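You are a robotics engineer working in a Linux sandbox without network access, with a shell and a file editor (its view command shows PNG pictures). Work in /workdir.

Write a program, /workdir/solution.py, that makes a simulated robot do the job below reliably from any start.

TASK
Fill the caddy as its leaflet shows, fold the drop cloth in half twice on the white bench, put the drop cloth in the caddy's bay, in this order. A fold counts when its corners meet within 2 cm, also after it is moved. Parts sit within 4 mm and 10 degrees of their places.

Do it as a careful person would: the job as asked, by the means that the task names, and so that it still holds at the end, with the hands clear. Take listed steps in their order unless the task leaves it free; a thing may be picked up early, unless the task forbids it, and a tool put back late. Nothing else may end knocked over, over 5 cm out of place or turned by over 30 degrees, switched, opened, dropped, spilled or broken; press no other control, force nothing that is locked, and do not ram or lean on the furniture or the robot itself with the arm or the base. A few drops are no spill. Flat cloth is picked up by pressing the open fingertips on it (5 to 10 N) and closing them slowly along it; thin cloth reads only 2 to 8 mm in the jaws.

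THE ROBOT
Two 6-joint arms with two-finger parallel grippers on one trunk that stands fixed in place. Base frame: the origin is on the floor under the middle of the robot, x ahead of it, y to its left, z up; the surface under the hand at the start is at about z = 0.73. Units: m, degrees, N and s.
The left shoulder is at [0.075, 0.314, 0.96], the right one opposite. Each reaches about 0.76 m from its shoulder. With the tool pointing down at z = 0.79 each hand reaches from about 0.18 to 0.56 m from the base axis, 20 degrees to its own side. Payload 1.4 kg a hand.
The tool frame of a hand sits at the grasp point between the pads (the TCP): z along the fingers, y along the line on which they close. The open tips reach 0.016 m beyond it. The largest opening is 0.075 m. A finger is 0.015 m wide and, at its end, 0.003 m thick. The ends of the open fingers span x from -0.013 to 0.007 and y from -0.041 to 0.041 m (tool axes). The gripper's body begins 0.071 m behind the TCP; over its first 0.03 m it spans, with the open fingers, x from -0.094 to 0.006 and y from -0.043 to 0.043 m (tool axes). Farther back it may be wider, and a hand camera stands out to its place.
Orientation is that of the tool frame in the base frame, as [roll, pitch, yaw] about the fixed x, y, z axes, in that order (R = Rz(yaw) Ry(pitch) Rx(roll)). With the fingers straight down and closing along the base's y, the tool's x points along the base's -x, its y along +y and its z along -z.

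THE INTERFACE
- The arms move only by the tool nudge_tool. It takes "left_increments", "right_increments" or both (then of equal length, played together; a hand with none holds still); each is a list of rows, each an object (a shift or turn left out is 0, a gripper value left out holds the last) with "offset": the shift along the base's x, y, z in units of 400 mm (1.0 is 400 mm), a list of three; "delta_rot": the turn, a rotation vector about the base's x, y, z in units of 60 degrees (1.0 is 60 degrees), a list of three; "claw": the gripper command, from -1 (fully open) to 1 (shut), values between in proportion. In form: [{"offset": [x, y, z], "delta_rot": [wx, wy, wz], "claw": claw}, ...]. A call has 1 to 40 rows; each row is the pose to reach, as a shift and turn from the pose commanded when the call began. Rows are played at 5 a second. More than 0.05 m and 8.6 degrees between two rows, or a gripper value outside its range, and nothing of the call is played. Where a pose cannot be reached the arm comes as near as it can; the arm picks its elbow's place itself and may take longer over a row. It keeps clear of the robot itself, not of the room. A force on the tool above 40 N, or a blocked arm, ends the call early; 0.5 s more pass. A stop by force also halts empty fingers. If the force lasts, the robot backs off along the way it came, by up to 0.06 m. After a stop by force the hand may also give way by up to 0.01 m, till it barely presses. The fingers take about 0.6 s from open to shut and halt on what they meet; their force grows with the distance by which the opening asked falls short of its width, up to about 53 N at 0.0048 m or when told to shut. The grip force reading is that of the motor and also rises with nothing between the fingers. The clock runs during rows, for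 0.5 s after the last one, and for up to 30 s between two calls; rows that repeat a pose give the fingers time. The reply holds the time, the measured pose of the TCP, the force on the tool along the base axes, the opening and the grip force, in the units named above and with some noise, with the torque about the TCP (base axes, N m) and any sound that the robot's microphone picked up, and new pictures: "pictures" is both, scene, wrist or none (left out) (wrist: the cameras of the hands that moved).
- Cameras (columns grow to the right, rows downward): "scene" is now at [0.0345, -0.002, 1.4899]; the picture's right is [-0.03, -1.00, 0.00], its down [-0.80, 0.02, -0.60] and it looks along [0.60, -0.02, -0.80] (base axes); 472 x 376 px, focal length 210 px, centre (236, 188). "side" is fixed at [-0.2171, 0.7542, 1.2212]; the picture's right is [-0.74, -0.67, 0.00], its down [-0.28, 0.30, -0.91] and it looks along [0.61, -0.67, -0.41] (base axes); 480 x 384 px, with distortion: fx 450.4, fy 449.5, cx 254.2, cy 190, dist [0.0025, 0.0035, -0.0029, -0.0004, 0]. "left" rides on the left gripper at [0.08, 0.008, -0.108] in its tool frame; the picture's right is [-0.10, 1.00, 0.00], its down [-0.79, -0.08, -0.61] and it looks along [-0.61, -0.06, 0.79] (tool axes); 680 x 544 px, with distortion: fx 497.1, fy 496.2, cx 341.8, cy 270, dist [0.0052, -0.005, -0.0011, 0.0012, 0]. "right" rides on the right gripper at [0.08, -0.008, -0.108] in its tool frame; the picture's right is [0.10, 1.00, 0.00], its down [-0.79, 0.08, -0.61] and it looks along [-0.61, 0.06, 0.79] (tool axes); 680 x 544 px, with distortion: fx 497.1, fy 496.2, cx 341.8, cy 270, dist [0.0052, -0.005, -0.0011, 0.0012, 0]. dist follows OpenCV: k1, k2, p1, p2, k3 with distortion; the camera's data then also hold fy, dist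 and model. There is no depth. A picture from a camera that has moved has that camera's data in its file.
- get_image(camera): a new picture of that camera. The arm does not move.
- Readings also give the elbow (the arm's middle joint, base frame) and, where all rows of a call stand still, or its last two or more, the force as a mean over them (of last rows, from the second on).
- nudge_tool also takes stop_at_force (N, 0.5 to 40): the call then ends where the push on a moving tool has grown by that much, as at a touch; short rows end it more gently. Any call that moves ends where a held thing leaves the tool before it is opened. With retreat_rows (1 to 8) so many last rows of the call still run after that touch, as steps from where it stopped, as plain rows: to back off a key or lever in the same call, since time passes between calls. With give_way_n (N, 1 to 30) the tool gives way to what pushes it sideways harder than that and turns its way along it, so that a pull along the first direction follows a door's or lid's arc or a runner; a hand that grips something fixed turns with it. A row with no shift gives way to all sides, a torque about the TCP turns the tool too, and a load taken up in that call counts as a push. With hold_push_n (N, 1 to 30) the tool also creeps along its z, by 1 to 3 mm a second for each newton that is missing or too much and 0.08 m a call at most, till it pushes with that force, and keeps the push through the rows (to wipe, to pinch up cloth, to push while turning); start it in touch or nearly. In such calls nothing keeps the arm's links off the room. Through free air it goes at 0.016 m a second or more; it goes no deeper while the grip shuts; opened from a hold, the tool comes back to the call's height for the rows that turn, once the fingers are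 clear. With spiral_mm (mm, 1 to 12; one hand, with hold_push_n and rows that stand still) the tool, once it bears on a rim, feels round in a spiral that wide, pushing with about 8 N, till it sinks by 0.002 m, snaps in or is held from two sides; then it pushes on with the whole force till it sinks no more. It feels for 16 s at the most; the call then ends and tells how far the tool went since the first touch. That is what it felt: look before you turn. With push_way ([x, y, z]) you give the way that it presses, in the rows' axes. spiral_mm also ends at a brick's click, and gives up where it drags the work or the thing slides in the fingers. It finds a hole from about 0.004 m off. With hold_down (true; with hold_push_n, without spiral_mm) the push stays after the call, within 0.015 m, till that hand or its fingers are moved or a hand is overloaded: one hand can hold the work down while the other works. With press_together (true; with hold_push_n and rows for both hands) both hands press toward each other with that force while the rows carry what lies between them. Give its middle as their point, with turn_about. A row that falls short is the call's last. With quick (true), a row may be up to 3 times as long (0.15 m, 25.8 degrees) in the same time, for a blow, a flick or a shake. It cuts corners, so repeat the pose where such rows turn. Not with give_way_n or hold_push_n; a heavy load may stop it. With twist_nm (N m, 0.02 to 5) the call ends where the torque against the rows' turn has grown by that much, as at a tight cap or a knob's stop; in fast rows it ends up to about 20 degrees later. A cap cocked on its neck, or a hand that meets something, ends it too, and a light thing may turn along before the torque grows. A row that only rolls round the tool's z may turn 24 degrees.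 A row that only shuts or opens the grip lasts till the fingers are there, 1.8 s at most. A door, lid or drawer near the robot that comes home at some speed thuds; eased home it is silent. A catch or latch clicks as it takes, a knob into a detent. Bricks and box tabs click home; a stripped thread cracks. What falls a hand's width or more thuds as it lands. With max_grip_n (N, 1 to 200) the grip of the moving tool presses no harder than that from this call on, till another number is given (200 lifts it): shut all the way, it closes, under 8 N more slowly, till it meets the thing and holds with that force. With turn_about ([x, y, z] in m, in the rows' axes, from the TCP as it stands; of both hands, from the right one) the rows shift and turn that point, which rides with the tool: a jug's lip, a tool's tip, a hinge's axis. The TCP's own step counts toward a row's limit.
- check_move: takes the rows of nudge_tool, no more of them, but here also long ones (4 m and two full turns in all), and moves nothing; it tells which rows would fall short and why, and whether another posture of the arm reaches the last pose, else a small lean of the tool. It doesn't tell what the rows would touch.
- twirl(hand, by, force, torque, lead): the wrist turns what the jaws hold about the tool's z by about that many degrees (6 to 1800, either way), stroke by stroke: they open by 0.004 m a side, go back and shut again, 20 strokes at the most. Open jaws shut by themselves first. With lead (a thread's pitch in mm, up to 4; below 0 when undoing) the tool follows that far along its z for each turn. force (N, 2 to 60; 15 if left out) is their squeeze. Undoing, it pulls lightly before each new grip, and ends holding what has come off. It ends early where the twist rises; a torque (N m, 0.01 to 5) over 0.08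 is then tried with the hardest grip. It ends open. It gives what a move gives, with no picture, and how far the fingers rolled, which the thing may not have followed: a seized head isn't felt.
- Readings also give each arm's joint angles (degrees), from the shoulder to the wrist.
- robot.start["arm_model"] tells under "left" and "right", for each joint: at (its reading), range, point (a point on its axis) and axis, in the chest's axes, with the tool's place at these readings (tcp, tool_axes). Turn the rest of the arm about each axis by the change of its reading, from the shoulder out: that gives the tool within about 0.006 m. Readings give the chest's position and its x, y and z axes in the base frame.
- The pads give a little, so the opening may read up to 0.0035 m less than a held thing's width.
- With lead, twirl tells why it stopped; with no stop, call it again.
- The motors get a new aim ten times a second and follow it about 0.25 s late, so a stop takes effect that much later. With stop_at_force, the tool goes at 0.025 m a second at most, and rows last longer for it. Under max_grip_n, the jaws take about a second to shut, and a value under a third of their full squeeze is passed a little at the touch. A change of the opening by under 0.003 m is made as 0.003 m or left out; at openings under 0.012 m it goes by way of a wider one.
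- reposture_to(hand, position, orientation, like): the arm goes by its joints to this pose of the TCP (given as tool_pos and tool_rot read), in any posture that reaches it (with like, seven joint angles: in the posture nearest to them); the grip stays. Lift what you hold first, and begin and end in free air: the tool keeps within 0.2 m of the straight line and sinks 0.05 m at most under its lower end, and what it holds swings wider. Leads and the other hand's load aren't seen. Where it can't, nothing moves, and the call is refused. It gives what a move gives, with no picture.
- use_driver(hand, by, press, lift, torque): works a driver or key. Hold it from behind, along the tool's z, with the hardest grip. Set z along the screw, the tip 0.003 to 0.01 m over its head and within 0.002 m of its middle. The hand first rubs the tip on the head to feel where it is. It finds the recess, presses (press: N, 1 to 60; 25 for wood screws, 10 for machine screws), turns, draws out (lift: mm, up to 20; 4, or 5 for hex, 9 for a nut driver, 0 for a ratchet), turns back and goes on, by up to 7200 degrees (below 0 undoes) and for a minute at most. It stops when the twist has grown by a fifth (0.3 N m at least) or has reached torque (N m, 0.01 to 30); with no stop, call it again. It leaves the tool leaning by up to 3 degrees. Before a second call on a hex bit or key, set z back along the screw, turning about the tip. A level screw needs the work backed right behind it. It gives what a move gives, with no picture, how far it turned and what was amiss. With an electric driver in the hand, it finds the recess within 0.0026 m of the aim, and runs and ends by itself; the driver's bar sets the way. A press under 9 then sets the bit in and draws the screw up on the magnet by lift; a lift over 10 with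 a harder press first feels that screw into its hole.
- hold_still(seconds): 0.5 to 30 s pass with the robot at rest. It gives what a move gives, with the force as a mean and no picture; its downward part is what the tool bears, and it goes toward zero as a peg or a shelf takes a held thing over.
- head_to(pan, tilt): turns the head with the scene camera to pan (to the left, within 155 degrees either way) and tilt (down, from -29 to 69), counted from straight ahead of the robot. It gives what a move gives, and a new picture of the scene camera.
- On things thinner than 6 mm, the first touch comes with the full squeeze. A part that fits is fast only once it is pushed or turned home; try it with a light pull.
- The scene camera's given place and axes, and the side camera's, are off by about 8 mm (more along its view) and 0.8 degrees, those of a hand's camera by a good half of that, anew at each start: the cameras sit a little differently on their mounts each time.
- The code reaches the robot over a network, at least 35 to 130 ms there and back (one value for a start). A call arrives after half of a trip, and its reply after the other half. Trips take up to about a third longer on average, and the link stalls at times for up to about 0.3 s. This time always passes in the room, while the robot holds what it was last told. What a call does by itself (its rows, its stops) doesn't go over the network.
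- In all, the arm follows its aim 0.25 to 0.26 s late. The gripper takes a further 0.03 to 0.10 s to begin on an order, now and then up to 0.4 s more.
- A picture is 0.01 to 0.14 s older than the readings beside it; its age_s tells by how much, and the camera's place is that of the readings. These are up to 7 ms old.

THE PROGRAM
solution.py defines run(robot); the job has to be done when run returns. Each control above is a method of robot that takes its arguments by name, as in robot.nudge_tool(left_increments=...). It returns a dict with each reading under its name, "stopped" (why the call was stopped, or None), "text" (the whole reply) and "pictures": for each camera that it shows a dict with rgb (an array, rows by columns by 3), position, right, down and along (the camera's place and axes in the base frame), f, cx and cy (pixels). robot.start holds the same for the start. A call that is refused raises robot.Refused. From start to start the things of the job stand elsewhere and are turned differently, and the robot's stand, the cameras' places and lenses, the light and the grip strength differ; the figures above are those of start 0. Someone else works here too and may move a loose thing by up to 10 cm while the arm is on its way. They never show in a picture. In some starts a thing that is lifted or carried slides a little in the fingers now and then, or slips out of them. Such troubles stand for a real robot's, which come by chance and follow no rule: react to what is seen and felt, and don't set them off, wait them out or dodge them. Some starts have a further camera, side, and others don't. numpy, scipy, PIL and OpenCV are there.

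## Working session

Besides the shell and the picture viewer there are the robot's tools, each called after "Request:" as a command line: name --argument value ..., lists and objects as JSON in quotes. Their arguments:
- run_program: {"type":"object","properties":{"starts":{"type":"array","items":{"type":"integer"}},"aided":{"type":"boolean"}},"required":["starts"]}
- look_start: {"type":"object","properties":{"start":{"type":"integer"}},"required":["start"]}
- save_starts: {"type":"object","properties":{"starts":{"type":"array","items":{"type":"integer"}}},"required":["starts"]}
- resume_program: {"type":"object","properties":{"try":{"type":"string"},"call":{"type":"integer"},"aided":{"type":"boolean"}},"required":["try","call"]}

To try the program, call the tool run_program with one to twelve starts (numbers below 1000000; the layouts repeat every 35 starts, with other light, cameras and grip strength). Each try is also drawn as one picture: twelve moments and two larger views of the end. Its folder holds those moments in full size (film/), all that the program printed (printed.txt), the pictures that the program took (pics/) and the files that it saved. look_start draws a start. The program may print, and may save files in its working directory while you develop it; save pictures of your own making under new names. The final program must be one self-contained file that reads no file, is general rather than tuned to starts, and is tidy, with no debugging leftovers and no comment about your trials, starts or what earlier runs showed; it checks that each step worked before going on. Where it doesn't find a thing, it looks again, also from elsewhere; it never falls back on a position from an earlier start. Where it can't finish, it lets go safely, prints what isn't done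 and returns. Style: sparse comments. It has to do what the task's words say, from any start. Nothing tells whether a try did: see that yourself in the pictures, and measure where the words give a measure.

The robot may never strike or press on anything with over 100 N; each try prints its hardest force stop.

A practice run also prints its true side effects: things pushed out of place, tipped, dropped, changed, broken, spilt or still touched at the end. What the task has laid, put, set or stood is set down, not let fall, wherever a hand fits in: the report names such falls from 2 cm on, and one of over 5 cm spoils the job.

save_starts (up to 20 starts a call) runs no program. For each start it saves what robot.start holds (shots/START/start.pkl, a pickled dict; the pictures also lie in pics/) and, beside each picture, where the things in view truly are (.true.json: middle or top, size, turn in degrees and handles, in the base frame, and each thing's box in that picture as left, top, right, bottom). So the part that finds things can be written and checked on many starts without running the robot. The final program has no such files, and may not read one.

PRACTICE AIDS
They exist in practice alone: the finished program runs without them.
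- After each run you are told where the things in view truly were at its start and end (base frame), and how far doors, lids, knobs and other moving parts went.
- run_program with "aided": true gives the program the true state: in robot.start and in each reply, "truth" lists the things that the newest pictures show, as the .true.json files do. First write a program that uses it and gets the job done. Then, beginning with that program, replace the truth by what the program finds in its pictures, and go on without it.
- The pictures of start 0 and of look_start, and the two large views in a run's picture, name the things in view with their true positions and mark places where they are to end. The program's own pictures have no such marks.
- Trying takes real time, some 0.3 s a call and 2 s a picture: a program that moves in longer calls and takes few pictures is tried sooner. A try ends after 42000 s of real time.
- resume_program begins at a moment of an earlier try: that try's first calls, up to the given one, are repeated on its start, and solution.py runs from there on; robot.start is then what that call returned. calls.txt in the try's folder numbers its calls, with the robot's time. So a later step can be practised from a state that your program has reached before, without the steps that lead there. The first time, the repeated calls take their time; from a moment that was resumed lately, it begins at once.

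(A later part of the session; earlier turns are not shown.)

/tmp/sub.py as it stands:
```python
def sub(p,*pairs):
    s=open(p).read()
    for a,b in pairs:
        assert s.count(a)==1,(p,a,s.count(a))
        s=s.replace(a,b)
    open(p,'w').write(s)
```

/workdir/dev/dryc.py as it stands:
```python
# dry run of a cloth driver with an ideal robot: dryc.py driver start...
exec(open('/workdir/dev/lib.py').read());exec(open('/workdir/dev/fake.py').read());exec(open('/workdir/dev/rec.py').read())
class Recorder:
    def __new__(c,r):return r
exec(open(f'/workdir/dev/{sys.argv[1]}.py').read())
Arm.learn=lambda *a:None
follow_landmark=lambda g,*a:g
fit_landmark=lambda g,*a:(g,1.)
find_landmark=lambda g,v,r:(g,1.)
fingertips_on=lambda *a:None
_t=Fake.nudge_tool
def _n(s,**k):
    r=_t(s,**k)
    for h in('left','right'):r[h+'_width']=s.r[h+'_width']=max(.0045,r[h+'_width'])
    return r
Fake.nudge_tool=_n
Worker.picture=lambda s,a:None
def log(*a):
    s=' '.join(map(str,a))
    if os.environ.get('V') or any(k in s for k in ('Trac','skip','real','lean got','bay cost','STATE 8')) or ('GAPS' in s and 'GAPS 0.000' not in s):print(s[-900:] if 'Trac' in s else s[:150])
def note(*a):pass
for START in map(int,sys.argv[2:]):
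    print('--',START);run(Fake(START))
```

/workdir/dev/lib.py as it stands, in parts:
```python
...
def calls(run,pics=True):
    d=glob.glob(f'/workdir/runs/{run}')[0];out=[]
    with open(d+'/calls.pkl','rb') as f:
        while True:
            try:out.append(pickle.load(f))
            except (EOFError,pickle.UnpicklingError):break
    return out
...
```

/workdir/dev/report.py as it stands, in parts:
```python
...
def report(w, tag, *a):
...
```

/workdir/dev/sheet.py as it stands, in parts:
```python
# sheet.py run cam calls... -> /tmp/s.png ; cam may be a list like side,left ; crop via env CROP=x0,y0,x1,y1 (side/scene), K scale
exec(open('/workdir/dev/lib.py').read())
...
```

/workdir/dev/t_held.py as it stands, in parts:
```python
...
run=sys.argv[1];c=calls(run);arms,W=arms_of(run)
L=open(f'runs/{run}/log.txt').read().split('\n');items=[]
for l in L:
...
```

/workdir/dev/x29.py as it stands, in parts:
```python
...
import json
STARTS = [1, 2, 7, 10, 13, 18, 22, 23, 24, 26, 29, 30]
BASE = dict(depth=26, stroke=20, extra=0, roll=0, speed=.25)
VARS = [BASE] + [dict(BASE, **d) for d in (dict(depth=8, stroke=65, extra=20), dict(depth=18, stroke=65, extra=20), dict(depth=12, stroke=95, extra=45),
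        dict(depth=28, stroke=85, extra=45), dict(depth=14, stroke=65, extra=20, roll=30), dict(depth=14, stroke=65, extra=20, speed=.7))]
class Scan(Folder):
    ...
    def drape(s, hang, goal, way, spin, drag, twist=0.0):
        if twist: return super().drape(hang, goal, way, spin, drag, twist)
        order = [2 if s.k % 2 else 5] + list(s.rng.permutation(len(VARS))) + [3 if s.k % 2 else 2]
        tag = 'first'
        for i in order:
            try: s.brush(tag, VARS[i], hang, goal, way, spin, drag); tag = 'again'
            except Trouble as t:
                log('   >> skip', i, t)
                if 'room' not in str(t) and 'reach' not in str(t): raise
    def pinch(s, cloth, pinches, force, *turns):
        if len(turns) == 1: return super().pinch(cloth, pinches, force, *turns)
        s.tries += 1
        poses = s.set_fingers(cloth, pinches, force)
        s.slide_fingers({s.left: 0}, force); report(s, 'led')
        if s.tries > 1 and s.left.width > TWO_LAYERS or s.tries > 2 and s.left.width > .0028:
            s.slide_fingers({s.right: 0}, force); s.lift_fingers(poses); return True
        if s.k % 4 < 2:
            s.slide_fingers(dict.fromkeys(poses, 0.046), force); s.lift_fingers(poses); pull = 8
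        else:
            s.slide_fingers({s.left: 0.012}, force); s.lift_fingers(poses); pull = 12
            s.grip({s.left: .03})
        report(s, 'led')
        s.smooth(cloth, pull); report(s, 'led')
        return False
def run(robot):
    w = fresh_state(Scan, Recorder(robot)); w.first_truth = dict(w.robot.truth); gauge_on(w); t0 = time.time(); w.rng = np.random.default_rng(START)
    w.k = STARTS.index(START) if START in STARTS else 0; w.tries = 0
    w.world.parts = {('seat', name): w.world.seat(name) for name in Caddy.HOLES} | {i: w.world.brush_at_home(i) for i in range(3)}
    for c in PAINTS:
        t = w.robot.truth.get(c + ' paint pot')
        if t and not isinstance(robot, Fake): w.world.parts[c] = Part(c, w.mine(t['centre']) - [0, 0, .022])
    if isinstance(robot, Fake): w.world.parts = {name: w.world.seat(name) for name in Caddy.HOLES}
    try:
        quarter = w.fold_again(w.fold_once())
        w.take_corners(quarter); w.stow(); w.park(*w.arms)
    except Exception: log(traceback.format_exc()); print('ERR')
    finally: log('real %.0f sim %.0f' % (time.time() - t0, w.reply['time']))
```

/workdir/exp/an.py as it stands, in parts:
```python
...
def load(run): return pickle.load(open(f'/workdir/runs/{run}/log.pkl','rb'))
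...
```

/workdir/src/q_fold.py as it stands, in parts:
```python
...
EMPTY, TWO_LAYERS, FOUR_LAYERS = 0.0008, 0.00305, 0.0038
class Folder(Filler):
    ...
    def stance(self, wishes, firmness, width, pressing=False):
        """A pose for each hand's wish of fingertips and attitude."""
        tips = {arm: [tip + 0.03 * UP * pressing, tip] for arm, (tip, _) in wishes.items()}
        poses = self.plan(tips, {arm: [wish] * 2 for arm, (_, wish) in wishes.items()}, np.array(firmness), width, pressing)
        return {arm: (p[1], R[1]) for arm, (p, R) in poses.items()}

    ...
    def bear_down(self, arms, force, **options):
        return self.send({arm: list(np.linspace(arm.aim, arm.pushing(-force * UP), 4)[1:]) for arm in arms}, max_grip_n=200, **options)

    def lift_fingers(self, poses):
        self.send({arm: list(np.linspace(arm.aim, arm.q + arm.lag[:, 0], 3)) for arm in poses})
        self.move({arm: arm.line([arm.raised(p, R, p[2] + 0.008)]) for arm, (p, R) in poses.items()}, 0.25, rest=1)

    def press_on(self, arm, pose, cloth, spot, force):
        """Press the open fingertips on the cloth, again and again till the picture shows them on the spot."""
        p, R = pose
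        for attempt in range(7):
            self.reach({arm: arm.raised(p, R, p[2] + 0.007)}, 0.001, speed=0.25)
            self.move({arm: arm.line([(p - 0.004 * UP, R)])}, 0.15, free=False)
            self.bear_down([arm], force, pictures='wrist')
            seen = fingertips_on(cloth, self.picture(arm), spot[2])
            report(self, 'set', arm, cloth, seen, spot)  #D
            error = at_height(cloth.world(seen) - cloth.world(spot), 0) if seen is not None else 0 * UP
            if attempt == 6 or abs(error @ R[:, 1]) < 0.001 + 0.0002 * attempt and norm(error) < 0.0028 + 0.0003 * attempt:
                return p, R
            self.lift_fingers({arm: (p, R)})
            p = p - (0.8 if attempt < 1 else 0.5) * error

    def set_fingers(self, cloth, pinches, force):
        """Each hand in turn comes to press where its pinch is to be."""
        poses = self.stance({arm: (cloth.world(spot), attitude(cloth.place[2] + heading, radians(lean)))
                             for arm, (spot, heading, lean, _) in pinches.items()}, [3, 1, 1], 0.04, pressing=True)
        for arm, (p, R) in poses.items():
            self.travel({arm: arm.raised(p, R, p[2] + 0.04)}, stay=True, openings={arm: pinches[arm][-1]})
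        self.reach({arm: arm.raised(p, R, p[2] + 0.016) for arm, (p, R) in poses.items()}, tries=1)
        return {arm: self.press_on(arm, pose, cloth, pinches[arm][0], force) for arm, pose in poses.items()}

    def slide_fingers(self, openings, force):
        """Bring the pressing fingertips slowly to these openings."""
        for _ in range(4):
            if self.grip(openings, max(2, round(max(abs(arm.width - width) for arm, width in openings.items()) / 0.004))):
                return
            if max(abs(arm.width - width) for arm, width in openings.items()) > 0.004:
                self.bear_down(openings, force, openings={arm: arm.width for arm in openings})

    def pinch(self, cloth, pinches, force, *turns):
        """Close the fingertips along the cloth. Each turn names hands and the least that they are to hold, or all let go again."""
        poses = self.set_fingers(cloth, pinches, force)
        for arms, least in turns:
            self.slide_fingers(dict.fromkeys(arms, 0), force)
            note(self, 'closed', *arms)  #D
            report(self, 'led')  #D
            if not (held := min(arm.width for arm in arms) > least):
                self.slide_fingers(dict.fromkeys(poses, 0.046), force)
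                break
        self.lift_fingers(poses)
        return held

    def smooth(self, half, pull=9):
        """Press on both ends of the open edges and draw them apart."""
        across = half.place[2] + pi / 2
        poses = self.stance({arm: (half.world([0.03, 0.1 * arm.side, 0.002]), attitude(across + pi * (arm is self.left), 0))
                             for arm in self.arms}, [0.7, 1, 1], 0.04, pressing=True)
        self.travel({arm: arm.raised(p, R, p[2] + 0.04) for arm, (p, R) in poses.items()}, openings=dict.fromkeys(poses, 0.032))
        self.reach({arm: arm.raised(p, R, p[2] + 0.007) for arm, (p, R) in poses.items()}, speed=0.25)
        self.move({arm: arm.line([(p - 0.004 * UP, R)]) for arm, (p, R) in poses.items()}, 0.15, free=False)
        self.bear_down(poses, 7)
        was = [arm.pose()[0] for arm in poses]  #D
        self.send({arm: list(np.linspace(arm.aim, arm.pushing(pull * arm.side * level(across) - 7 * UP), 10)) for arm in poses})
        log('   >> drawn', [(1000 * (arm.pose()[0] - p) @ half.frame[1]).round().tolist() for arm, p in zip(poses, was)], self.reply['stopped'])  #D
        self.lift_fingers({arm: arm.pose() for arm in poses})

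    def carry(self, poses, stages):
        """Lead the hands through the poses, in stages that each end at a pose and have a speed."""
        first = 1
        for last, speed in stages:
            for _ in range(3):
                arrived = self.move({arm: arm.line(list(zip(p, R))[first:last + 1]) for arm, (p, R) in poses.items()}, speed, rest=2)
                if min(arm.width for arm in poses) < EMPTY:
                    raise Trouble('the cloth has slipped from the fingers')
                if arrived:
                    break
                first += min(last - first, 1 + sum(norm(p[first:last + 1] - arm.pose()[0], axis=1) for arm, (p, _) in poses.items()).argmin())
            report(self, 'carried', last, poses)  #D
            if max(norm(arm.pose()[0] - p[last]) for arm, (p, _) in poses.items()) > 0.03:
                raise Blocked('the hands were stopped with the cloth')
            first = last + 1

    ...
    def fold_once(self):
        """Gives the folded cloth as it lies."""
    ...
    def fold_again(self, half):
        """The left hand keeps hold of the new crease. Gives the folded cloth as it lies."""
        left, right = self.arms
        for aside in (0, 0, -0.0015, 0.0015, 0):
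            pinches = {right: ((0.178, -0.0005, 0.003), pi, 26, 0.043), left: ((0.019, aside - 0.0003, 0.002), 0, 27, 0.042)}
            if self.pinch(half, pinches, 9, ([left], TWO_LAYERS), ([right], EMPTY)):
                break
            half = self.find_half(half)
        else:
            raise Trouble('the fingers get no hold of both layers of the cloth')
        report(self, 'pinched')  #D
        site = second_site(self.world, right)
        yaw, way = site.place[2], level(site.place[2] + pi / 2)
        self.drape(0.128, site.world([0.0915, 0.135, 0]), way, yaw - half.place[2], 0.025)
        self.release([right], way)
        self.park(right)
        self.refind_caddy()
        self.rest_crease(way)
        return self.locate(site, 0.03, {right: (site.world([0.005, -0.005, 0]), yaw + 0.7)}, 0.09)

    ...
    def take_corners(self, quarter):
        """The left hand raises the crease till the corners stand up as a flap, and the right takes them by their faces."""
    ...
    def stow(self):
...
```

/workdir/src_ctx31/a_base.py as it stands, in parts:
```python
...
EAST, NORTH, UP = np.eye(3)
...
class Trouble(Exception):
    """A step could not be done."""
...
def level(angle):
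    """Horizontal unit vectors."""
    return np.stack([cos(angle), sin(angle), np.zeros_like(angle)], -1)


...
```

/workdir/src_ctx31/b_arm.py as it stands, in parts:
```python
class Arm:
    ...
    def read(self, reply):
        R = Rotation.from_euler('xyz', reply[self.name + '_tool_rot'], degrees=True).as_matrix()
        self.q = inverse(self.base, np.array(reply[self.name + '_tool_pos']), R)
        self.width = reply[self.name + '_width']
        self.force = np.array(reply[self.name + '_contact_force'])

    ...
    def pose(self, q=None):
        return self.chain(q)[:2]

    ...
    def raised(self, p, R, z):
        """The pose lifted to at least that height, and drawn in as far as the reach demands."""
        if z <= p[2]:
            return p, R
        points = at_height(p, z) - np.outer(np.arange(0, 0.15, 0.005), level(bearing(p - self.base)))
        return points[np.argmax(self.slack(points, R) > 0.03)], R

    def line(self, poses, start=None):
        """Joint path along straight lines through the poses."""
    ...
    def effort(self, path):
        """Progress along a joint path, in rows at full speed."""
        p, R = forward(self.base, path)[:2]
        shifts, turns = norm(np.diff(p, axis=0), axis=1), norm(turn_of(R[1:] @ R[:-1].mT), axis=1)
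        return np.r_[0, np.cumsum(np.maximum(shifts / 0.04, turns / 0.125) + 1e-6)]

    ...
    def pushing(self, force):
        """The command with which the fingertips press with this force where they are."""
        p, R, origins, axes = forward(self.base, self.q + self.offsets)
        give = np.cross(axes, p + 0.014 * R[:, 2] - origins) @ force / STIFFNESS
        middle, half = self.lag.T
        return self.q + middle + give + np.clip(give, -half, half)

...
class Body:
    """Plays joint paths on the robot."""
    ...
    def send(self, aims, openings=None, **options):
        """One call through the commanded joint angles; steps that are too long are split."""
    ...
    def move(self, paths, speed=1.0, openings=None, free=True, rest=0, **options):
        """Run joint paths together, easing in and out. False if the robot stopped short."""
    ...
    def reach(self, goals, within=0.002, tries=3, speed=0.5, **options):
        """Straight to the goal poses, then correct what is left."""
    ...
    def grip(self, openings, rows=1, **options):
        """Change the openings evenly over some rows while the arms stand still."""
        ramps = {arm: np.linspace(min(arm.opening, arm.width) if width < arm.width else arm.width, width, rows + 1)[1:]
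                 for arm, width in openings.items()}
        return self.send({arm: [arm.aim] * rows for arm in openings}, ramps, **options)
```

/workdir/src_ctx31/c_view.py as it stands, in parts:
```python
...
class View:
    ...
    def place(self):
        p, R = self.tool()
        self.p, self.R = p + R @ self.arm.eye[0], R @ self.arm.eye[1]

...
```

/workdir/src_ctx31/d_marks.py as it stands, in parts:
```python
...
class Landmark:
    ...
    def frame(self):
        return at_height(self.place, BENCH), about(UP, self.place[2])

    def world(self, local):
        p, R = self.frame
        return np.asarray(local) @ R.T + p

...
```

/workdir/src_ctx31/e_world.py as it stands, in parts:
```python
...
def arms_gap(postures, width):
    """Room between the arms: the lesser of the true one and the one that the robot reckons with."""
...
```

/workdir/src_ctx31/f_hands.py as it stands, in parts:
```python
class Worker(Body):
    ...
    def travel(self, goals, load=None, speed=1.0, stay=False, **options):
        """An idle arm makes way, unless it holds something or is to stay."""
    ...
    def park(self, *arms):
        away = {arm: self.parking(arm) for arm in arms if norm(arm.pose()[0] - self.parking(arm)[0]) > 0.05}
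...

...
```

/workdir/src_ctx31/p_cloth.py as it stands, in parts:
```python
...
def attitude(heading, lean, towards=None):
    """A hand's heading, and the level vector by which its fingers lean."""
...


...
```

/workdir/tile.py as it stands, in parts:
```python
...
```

```bash
cd /workdir; grep -h -A3 "out of reach\|stopped" <(python - <<'E'
import pickle
f=open('runs/044_start1/calls.pkl','rb');L=[]
while True:
    try:L.append(pickle.load(f))
    except EOFError:break
print(L[-1][2]['text'][:600])
E
) ; for n in 1 2 7 10 13 18 22 24 26 29; do grep -E "located Half| led " runs/044_start$n/log.txt | cut -c1-170; echo; done
cat > /tmp/e2.py <<'E'
exec(open('/tmp/sub.py').read())
s=open('src/q_fold.py').read()
a=s.index('    def smooth(self'); b=s.index('    def carry(self')
s=s[:a]+'''    def smooth(self, half, pull=9):
        """Press on both ends of the open edges and draw them apart."""
        ends = {arm: ((0.03, 0.1 * arm.side, 0.002), -arm.side * pi / 2, 0, 0.032) for arm in self.arms}
        poses, across = self.hover(half, ends, 0.7), level(half.place[2] + pi / 2)
        self.touch(poses, 7)
        was = [arm.pose()[0] for arm in poses]  #D
        self.send({arm: list(np.linspace(arm.aim, arm.pushing(pull * arm.side * across - 7 * UP), 10)) for arm in poses})
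        log('   >> drawn', [(1000 * (arm.pose()[0] - p) @ half.frame[1]).round().tolist() for arm, p in zip(poses, was)], self.reply['stopped'])  #D
        self.lift_fingers({arm: arm.pose() for arm in poses})

'''+s[b:]
open('src/q_fold.py','w').write(s)
sub('src/q_fold.py',('''    def press_on(self, arm,''','''    def hover(self, cloth, pinches, firmness):
        """Bring each hand in turn over the spot of its pinch. Gives the poses for pressing there."""
        poses = self.stance({arm: (cloth.world(spot), attitude(cloth.place[2] + heading, radians(lean)))
                             for arm, (spot, heading, lean, _) in pinches.items()}, [firmness, 1, 1], 0.04, pressing=True)
        for arm, (p, R) in poses.items():
            self.travel({arm: arm.raised(p, R, p[2] + 0.04)}, stay=True, openings={arm: pinches[arm][-1]})
        self.reach({arm: arm.raised(p, R, p[2] + 0.016) for arm, (p, R) in poses.items()}, tries=1)
        return poses

    def touch(self, poses, force, **options):
        self.reach({arm: arm.raised(p, R, p[2] + 0.007) for arm, (p, R) in poses.items()}, 0.001, speed=0.25)
        self.move({arm: arm.line([(p - 0.004 * UP, R)]) for arm, (p, R) in poses.items()}, 0.15, free=False)
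        self.bear_down(poses, force, **options)

    def press_on(self, arm,'''),
('''            self.reach({arm: arm.raised(p, R, p[2] + 0.007)}, 0.001, speed=0.25)
            self.move({arm: arm.line([(p - 0.004 * UP, R)])}, 0.15, free=False)
            self.bear_down([arm], force, pictures='wrist')
''','''            self.touch({arm: (p, R)}, force, pictures='wrist')
'''),
('''    def set_fingers(self, cloth, pinches, force):
        """Each hand in turn comes to press where its pinch is to be."""
        poses = self.stance({arm: (cloth.world(spot), attitude(cloth.place[2] + heading, radians(lean)))
                             for arm, (spot, heading, lean, _) in pinches.items()}, [3, 1, 1], 0.04, pressing=True)
        for arm, (p, R) in poses.items():
            self.travel({arm: arm.raised(p, R, p[2] + 0.04)}, stay=True, openings={arm: pinches[arm][-1]})
        self.reach({arm: arm.raised(p, R, p[2] + 0.016) for arm, (p, R) in poses.items()}, tries=1)
        return {arm: self.press_on(arm, pose, cloth, pinches[arm][0], force) for arm, pose in poses.items()}

''',''),
('''        poses = self.set_fingers(cloth, pinches, force)
''','''        poses = {arm: self.press_on(arm, pose, cloth, pinches[arm][0], force) for arm, pose in self.hover(cloth, pinches, 3).items()}
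'''))
sub('dev/x29.py',("poses = s.set_fingers(cloth, pinches, force)","poses = {arm: s.press_on(arm, pose, cloth, pinches[arm][0], force) for arm, pose in s.hover(cloth, pinches, 3).items()}"),
("        s.smooth(cloth, pull); report(s, 'led')\n","        s.park(s.right)\n        try: s.smooth(cloth, pull)\n        except Trouble: log(traceback.format_exc())\n        report(s, 'led')\n"),
("[1, 2, 7, 10, 13, 18, 22, 23, 24, 26, 29, 30]","[1, 2, 7, 10, 13, 18, 22, 3, 24, 26, 29, 20]"))
E
python /tmp/e2.py
cat >> dev/dryc.py <<'E'
E
python - <<'E'
s=open('/workdir/dev/dryc.py').read()
s=s.replace("def note(*a):pass","""def note(*a):pass
_mv=Body.move
def _move(s,paths,*a,**k):
    t=np.linspace(0,1,25);P={}
    for arm in s.arms:
        if arm in paths:e=arm.effort(paths[arm]);P[arm]=np.stack([np.interp(t*e[-1],e,j) for j in paths[arm].T],1)
        else:P[arm]=arm.q
    g=arms_gap(P,.04).min()
    if g<.012:print('NEAR %.3f'%g,[f.name for f in traceback.extract_stack()[-5:-1]])
    return _mv(s,paths,*a,**k)
Body.move=_move""")
open('/workdir/dev/dryc.py','w').write(s)
E
time HIDE="GAPS 0.00[0-5]\|STATE\|SITE\|set \|carried\|sidle" A="1 7 13" B="2 10 18" dev/dc.sh x29 | cut -c1-900
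```

```text
left hand out of reach, approached as far as the arm can: row 6 (row 6: the arm would meet the other arm; short by 0.004 m and 3.0 degrees)
right_tool_pos: [0.3548, -0.1318, 0.7847]
right_tool_rot: [170.0, 10.6, -78.9]
right_contact_force: [5.4, -1.0, -2.9]
   >> 30 t51 led w [2.6,2.6] moved [[24,2],[22,-1],[-20,-5],[-17,2]]
   >> 44 t84 located Half [ 0.3157  0.0037 -0.9465] share 0.90 [[3.3,0.6],[5.9,-2.8],[7.3,-2.6],[7.5,1.3]] xo,e [2.8,0.5]
   >> 102 t163 led w [2.6,43.2] moved [[-11,-20],[-10,20],[-10,16],[-10,-19]]
   >> 107 t168 led w [46.1,46.1] moved [[6,10],[8,-13],[8,-13],[6,10]]

   >> 44 t63 led w [2.2,2.2] moved [[25,2],[20,-1],[-19,-5],[-17,2]]
   >> 58 t96 located Half [ 0.358   0.0347 -0.9921] share 0.93 [[4.8,2.3],[7.6,-0.0],[8.2,0.8],[9.5,4.1]] xo,e [2.6,1.3]
   >> 127 t180 led w [3.1,43.1] moved [[-13,-24],[-10,18],[-10,18],[-12,-18]]
   >> 132 t185 led w [45.9,45.9] moved [[9,18],[13,-18],[14,-17],[9,17]]

   >> 52 t73 led w [2.6,2.6] moved [[19,-2],[16,-2],[-27,-10],[-20,-2]]
   >> 66 t108 located Half [ 0.3082  0.0706 -0.8496] share 0.96 [[-1.2,3.0],[0.9,0.4],[1.0,-1.0],[3.8,2.6]] xo,e [2.5,-0.9]
   >> 106 t159 led w [3.8,42.6] moved [[-7,-14],[-10,23],[-10,23],[-7,-13]]
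   >> 112 t164 led w [30.4,42.6] moved [[2,5],[3,-8],[3,-8],[1,4]]

   >> 36 t54 led w [2.3,2.3] moved [[23,1],[22,-2],[-20,-5],[-20,6]]
   >> 51 t99 located Half [ 0.355   0.0935 -1.2091] share 0.87 [[-0.4,1.1],[7.9,-2.1],[9.0,0.7],[6.1,3.9]] xo,e [3.8,2.8]
   >> 96 t156 led w [2.7,43.3] moved [[-12,-20],[-15,40],[-9,15],[-11,-18]]
   >> 102 t161 led w [30.0,43.3] moved [[2,5],[4,-12],[3,-6],[3,6]]

   >> 23 t44 led w [2.5,2.7] moved [[20,0],[19,-2],[-18,-3],[-20,4]]
   >> 38 t84 located Half [ 0.321   0.1737 -0.8182] share 0.93 [[2.3,1.6],[3.9,-1.1],[5.4,-2.4],[5.2,1.7]] xo,e [2.1,-0.6]
   >> 83 t142 led w [4.0,42.8] moved [[-7,-16],[-11,22],[-9,22],[-7,-14]]
   >> 88 t152 led w [45.7,45.7] moved [[10,17],[5,-13],[5,-13],[10,15]]

   >> 51 t75 led w [2.7,2.7] moved [[19,1],[19,-2],[-21,-4],[-21,4]]
   >> 65 t108 located Half [ 0.3851  0.034  -0.9988] share 0.88 [[5.0,2.9],[6.9,-0.9],[13.6,-1.6],[10.3,1.8]] xo,e [6.0,-0.9]
   >> 92 t148 led w [3.9,42.6] moved [[-8,-16],[-9,24],[-10,21],[-7,-15]]
   >> 97 t154 led w [46.2,45.3] moved [[10,16],[7,-17],[7,-14],[10,14]]

   >> 36 t58 led w [2.5,2.7] moved [[25,3],[22,0],[-16,-5],[-15,4]]
   >> 50 t95 located Half [ 0.3765  0.01   -1.0027] share 0.91 [[3.1,2.1],[5.1,-0.1],[6.5,0.3],[10.0,3.7]] xo,e [4.1,1.0]
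   >> 89 t151 led w [4.1,42.7] moved [[-11,-20],[-9,17],[-9,17],[-11,-18]]
   >> 95 t155 led w [30.1,42.7] moved [[2,5],[3,-5],[2,-5],[3,4]]

   >> 44 t63 led w [2.4,2.4] moved [[19,3],[17,-1],[-27,-7],[-21,0]]
   >> 58 t96 located Half [ 0.3935  0.0038 -1.1154] share 0.90 [[4.3,2.9],[5.9,-0.1],[8.6,0.9],[11.9,4.8]] xo,e [5.1,1.4]
   >> 120 t172 led w [2.9,43.4] moved [[-10,-17],[-9,20],[-9,20],[-9,-17]]
   >> 125 t182 led w [46.1,46.3] moved [[14,20],[9,-15],[9,-14],[14,19]]

   >> 27 t48 led w [2.5,2.5] moved [[16,0],[16,-3],[-20,-2],[-22,6]]
   >> 41 t83 located Half [ 0.3113  0.0837 -0.9136] share 0.90 [[3.4,2.2],[5.3,-2.5],[8.1,-2.1],[9.8,2.3]] xo,e [4.6,0.2]
   >> 68 t126 led w [4.0,42.6] moved [[-11,-21],[-9,17],[-9,17],[-11,-18]]
   >> 73 t132 led w [45.9,45.6] moved [[9,15],[9,-15],[9,-15],[8,14]]

   >> 37 t58 led w [2.6,2.6] moved [[19,1],[18,-2],[-20,-4],[-19,-1]]
   >> 51 t92 located Half [ 0.3566  0.074  -0.8425] share 0.92 [[3.1,1.2],[5.6,-1.1],[7.0,-1.1],[5.9,2.8]] xo,e [2.1,0.8]
   >> 99 t161 led w [2.0,42.6] moved [[-11,-20],[-11,21],[-10,18],[-9,-16]]
   >> 105 t167 led w [30.0,42.6] moved [[5,10],[4,-8],[4,-6],[5,10]]


-- 1;NEAR 0.011 ['run', 'fold_again', 'drape', 'brush']; cost 0.74;real 39 sim 378;
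-- 7; cost 0.57;real 24 sim 355;
-- 13;NEAR 0.010 ['<module>', 'run', 'fold_again', 'release']; 0.008 ((8), (11)) -10/21 28/34 15/19 15/17; cost 0.54;real 38 sim 367;
-- 2; cost 0.85;real 23 sim 370;
-- 10; cost 0.50;real 30 sim 371;
-- 18; 0.008 ((8), (13)) 6/11 6/11 16/24 15/20 | -21/34 -32/19 -26/25 -13/62; 0.007 ((8), (0)) 3/11 3/13 11/19 12/13 | -19/36 -30/20 -25/24 -13/61;NEAR 0.001 ['run', 'fold_again', 'drape', 'brush'];NEAR 0.010 ['run', 'fold_again', 'drape', 'brush']; 0.008 ((8), (11)) 5/16 41/22 33/19 24/31; cost 0.64;real 63 sim 380;
real	1m57.110s
user	3m30.813s
sys	0m2.531s
```

```bash
cd /workdir; cat > /tmp/z.py <<'E'
exec(open('/workdir/dev/lib.py').read())
import re
ims=[]
for run in sys.argv[1:]:
    C=calls(run);L=open(f'runs/{run}/log.txt').read()
    m=[x for x in re.finditer(r'>> (\d+) t\d+ led w \[(\S+?),(\S+?)\]',L) if float(x.group(2))<8 and float(x.group(3))>30][0];n=int(m.group(1))
    a=next(j for j in range(n,0,-1) if 'left' in (C[j][2].get('pictures') or {}));b=next(j for j in range(n+1,len(C)) if 'left' in (C[j][2].get('pictures') or {}))
    col=[]
    for j in (a,b):
        im=cv2.imdecode(C[j][2]['pictures']['left']['rgb'],1)[...,::-1][165:295,205:465];im=cv2.resize(im,None,fx=1.75,fy=1.75,interpolation=cv2.INTER_CUBIC).copy()
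        cv2.putText(im,f'{run} w {m.group(2)}',(4,16),0,.5,(0,0,255),2);col.append(im)
    ims.append(np.vstack(col))
while len(ims)%3: ims.append(0*ims[0])
cv2.imwrite('/tmp/s.png',np.vstack([np.hstack(ims[i:i+3]) for i in range(0,len(ims),3)]))
E
python /tmp/z.py 044_start1 044_start24 044_start29 044_start13 044_start22 044_start2
```

```text
(no output)
```

View /tmp/s.png

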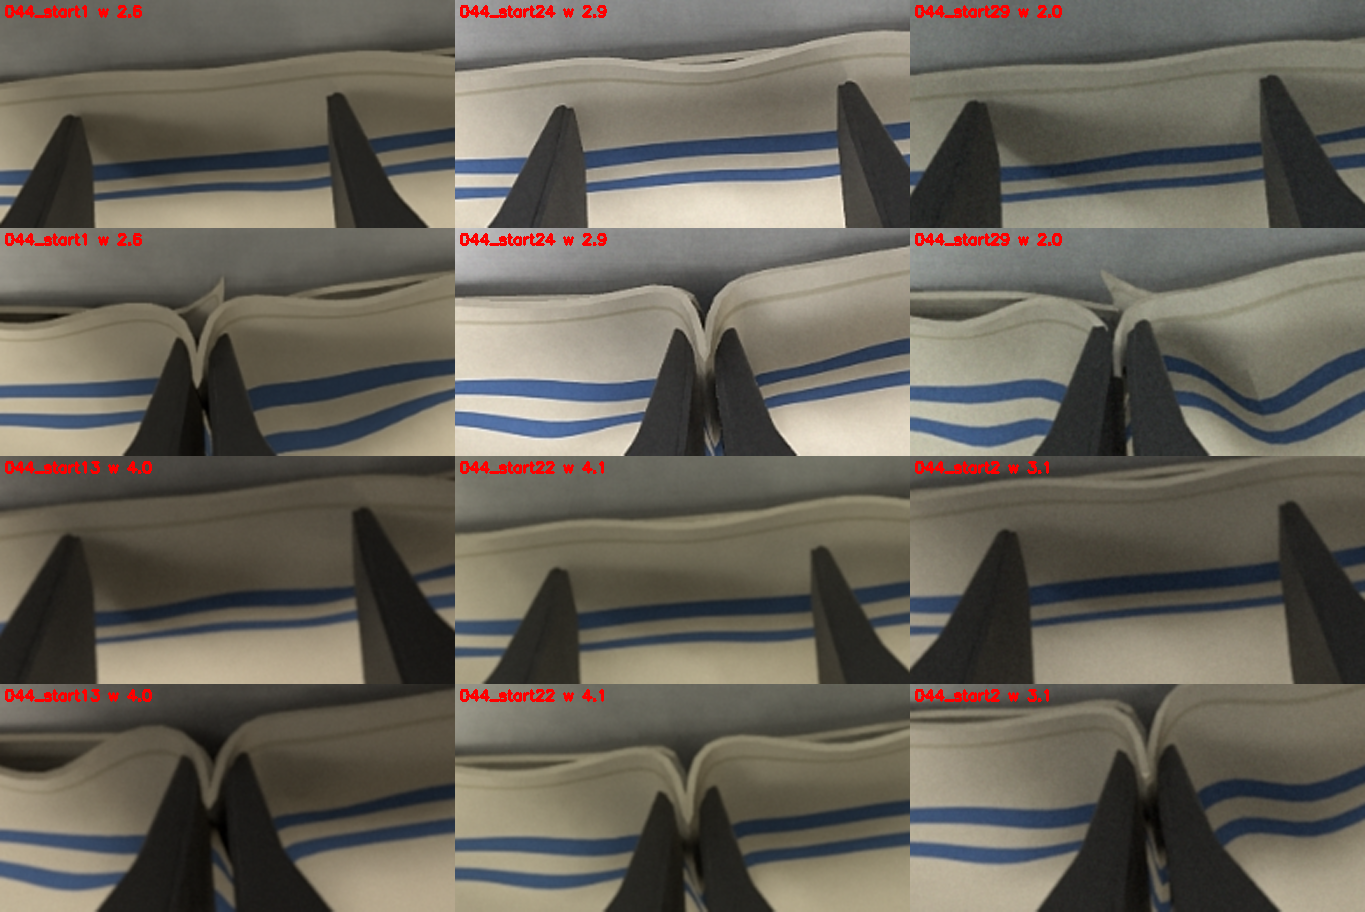

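```bash
cd /workdir; python /tmp/z.py 040_start7 040_start1 040_start13 043_start24 044_start10 040_start14
```

```text
Traceback (most recent call last):
  File "/tmp/z.py", line 5, in <module>
    C=calls(run);L=open(f'runs/{run}/log.txt').read()
  File "<string>", line 17, in calls
FileNotFoundError: [Errno 2] No such file or directory: '/workdir/runs/040_start7/calls.pkl'
```

View /tmp/s.png

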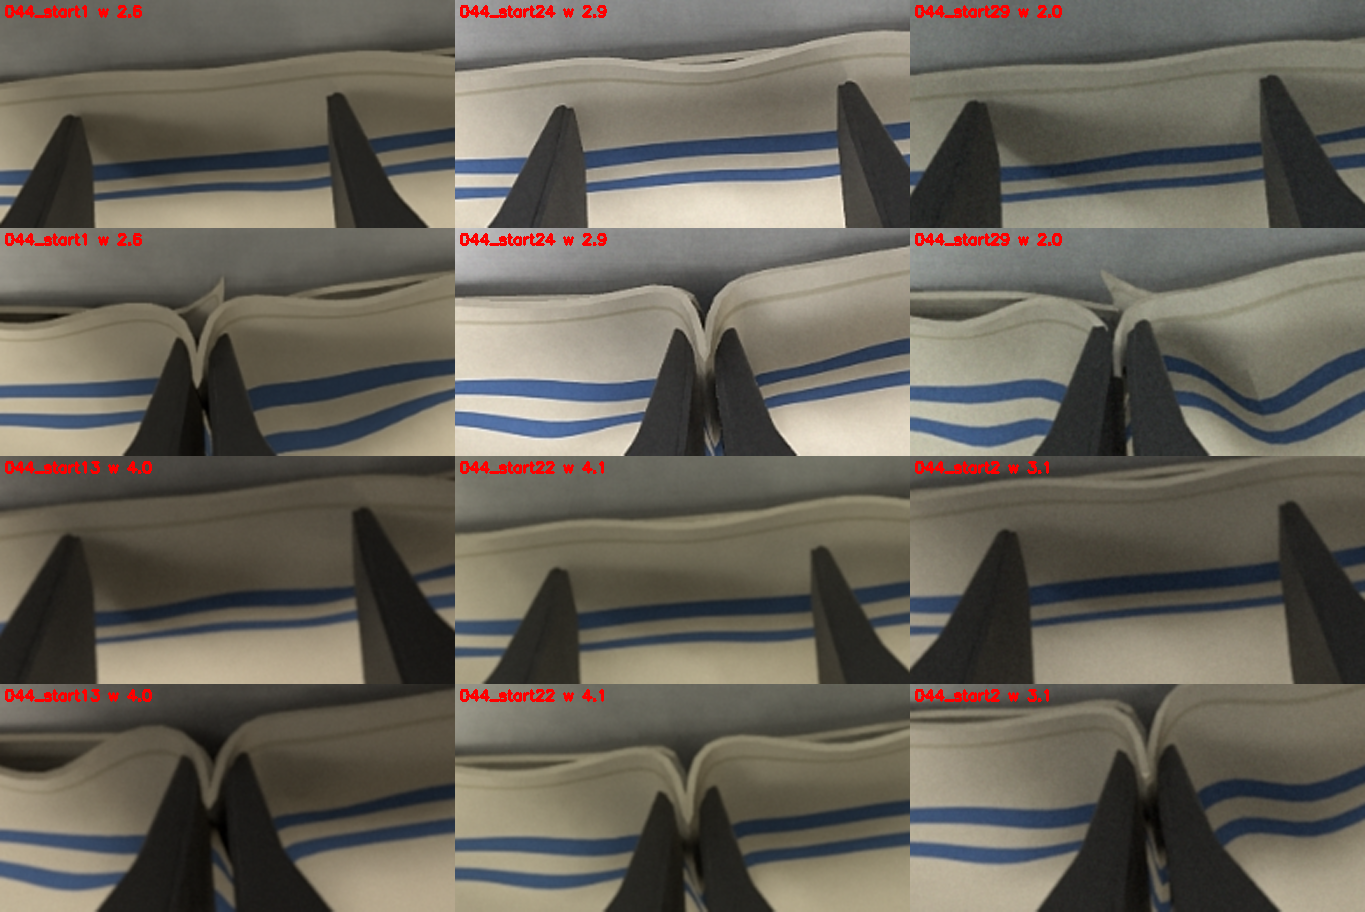

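```bash
cd /workdir; ls runs/*/calls.pkl | cut -d_ -f1 | uniq -c; df -h /workdir | tail -1; grep -E " led |pinched|carried 12" runs/040_start7/log.txt | cut -c1-150;  python /tmp/z.py 043_start24 044_start10 043_start28 043_start23 043_start26 043_start25
```

```text
     12 runs/005
      1 runs/006
      5 runs/007
      8 runs/008
      8 runs/010
      8 runs/011
     10 runs/012
      9 runs/013
      4 runs/014
     12 runs/015
     12 runs/016
      7 runs/017
     10 runs/018
     10 runs/019
     10 runs/020
      9 runs/021
     10 runs/022
     10 runs/023
     10 runs/024
     10 runs/025
     12 runs/026
     11 runs/027
     11 runs/028
     11 runs/029
     11 runs/030
      1 runs/031
     12 runs/032
     12 runs/033
     12 runs/034
     12 runs/037
     11 runs/038
     12 runs/039
     11 runs/043
     12 runs/044
/dev/vda        252G   11G   71G  14% /
   >> 29 t50 led w [2.2,2.2] moved [[25,1],[19,-1],[-19,-8],[-14,0]]
   >> 38 t72 carried 12 w [2.2,2.2] 299 [[109,102,1],[-113,-98,2],[-111,-100,0],[114,97,-1]] z 1
   >> 101 t166 led w [2.9,43.2] moved [[-8,-18],[-7,22],[-9,16],[-9,-15]]
   >> 104 t174 led w [2.9,2.2] moved [[12,1],[11,-3],[10,-1],[11,1]]
   >> 108 t176 pinched w [2.6,2.2] moved [[1,1],[-1,-4],[-1,-4],[2,1]]
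   >> 115 t190 carried 12 w [2.6,2.2] 162 [[-24,56,-1],[-39,-9,-1],[30,-96,5],[33,50,-1]] z 1
```

View /tmp/s.png

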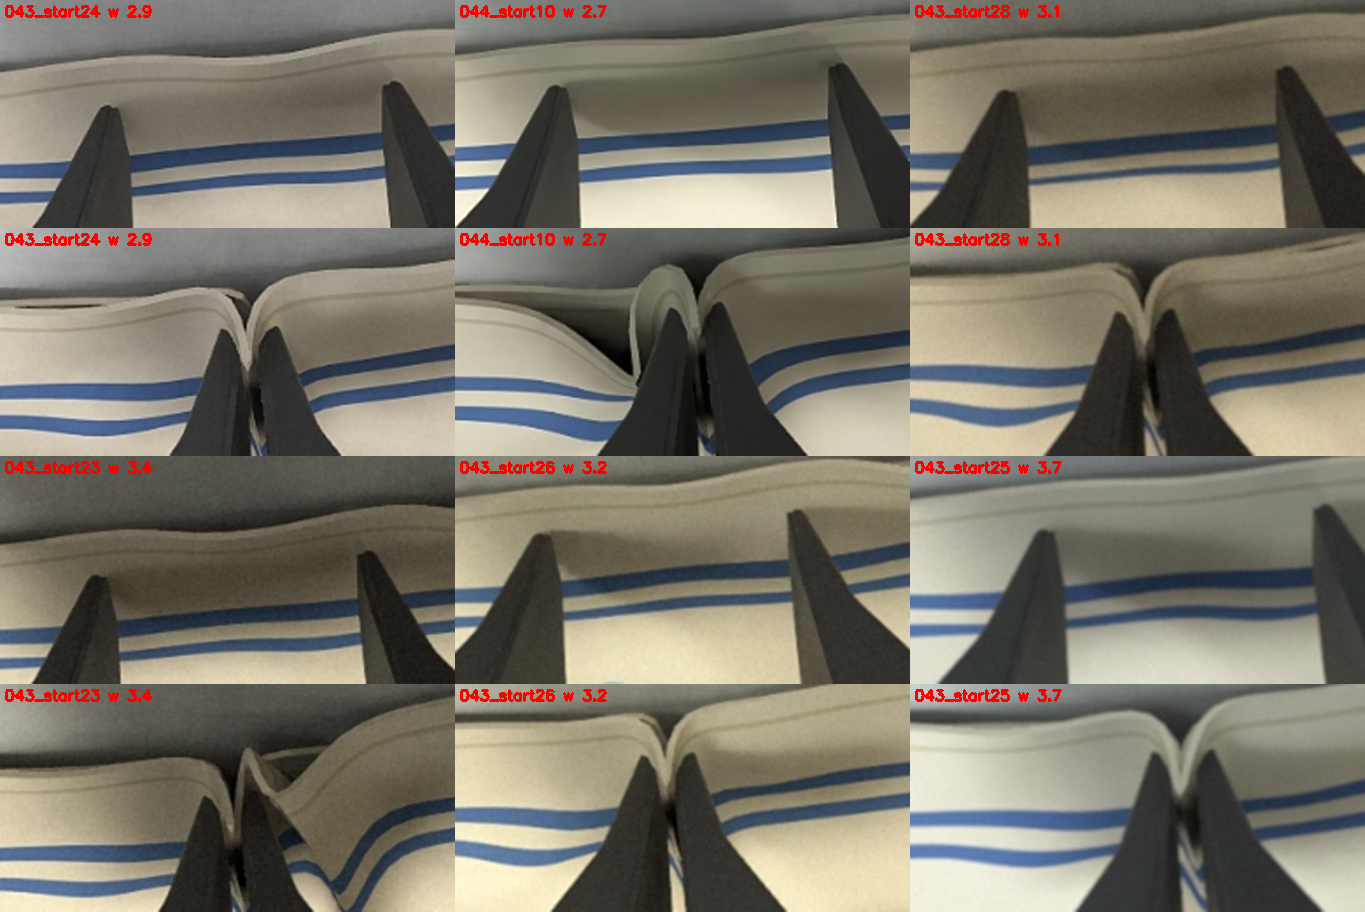

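```bash
cd /workdir; cat > /tmp/e3.py <<'E'
exec(open('/tmp/sub.py').read())
sub('src/q_fold.py',("left: ((0.019, aside","left: ((0.015, aside"))
sub('dev/x29.py',("poses = {arm: s.press_on(arm, pose, cloth, pinches[arm][0], force) for arm, pose in s.hover(cloth, pinches, 3).items()}",
"""poses = s.hover(cloth, pinches, 3)
        if s.tries == 1: s.touch({s.right: poses[s.right]}, force)
        poses = {arm: pose if s.tries == 1 and arm is s.right else s.press_on(arm, pose, cloth, pinches[arm][0], force) for arm, pose in poses.items()}"""),
("s.tries > 1 and s.left.width > TWO_LAYERS or s.tries > 2 and s.left.width > .0028","s.tries > 1 and s.left.width > .00275"),
("""            s.slide_fingers({s.left: 0.012}, force); s.lift_fingers(poses); pull = 12
            s.grip({s.left: .03})""","""            s.lift_fingers(poses); pull = 12; p, R = poses[s.left]
            s.move({s.left: s.left.line([(p + .018 * UP, R)])}, .3, rest=1, pictures='wrist')
            s.move({s.left: s.left.line([(p + .004 * UP, R)])}, .3)
            s.grip({s.left: .022}); s.move({s.left: s.left.line([(p + .035 * UP, R)])}, .3)"""),
("order = [2 if s.k % 2 else 5] + list(s.rng.permutation(len(VARS))) + [3 if s.k % 2 else 2]","order = [2 if s.k % 2 else 5] + list(s.rng.permutation([0, *[(1, 3, 5), (4, 6, 2), (1, 4, 6), (3, 5, 2)][s.k % 4]]))"),
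("""        quarter = w.fold_again(w.fold_once())
        w.take_corners(quarter); w.stow(); w.park(*w.arms)""","        w.fold_again(w.fold_once())"),
("""                if 'room' not in str(t) and 'reach' not in str(t): raise
""","""                if 'room' not in str(t) and 'reach' not in str(t): raise
        raise Trouble('enough')
"""))
E
python /tmp/e3.py
HIDE="GAPS 0.00[0-5]\|STATE\|SITE\|set \|carried\|sidle" A="7" B="3" dev/dc.sh x29 | cut -c1-1200; ./mk.sh x29
```

```text
-- 7; self.drape(0.128, site.world([0.0915, 0.135, 0]), way, yaw - half.place[2], 0.025);Trouble: enough;ERR;real 17 sim 225;
-- 3; 0.008 ((8), (0)) 1/2 0/8 -1/3 14/11 | -24/34 -31/24 -23/42 -16/59; 0.008 ((8), (0)) -1/9 0/4 10/14 -2/3 | -23/35 -34/17 -27/26 -15/61; self.drape(0.128, site.world([0.0915, 0.135, 0]), way, yaw - half.place[2], 0.025);Trouble: enough;ERR;real 60 sim 245;
names ok
```

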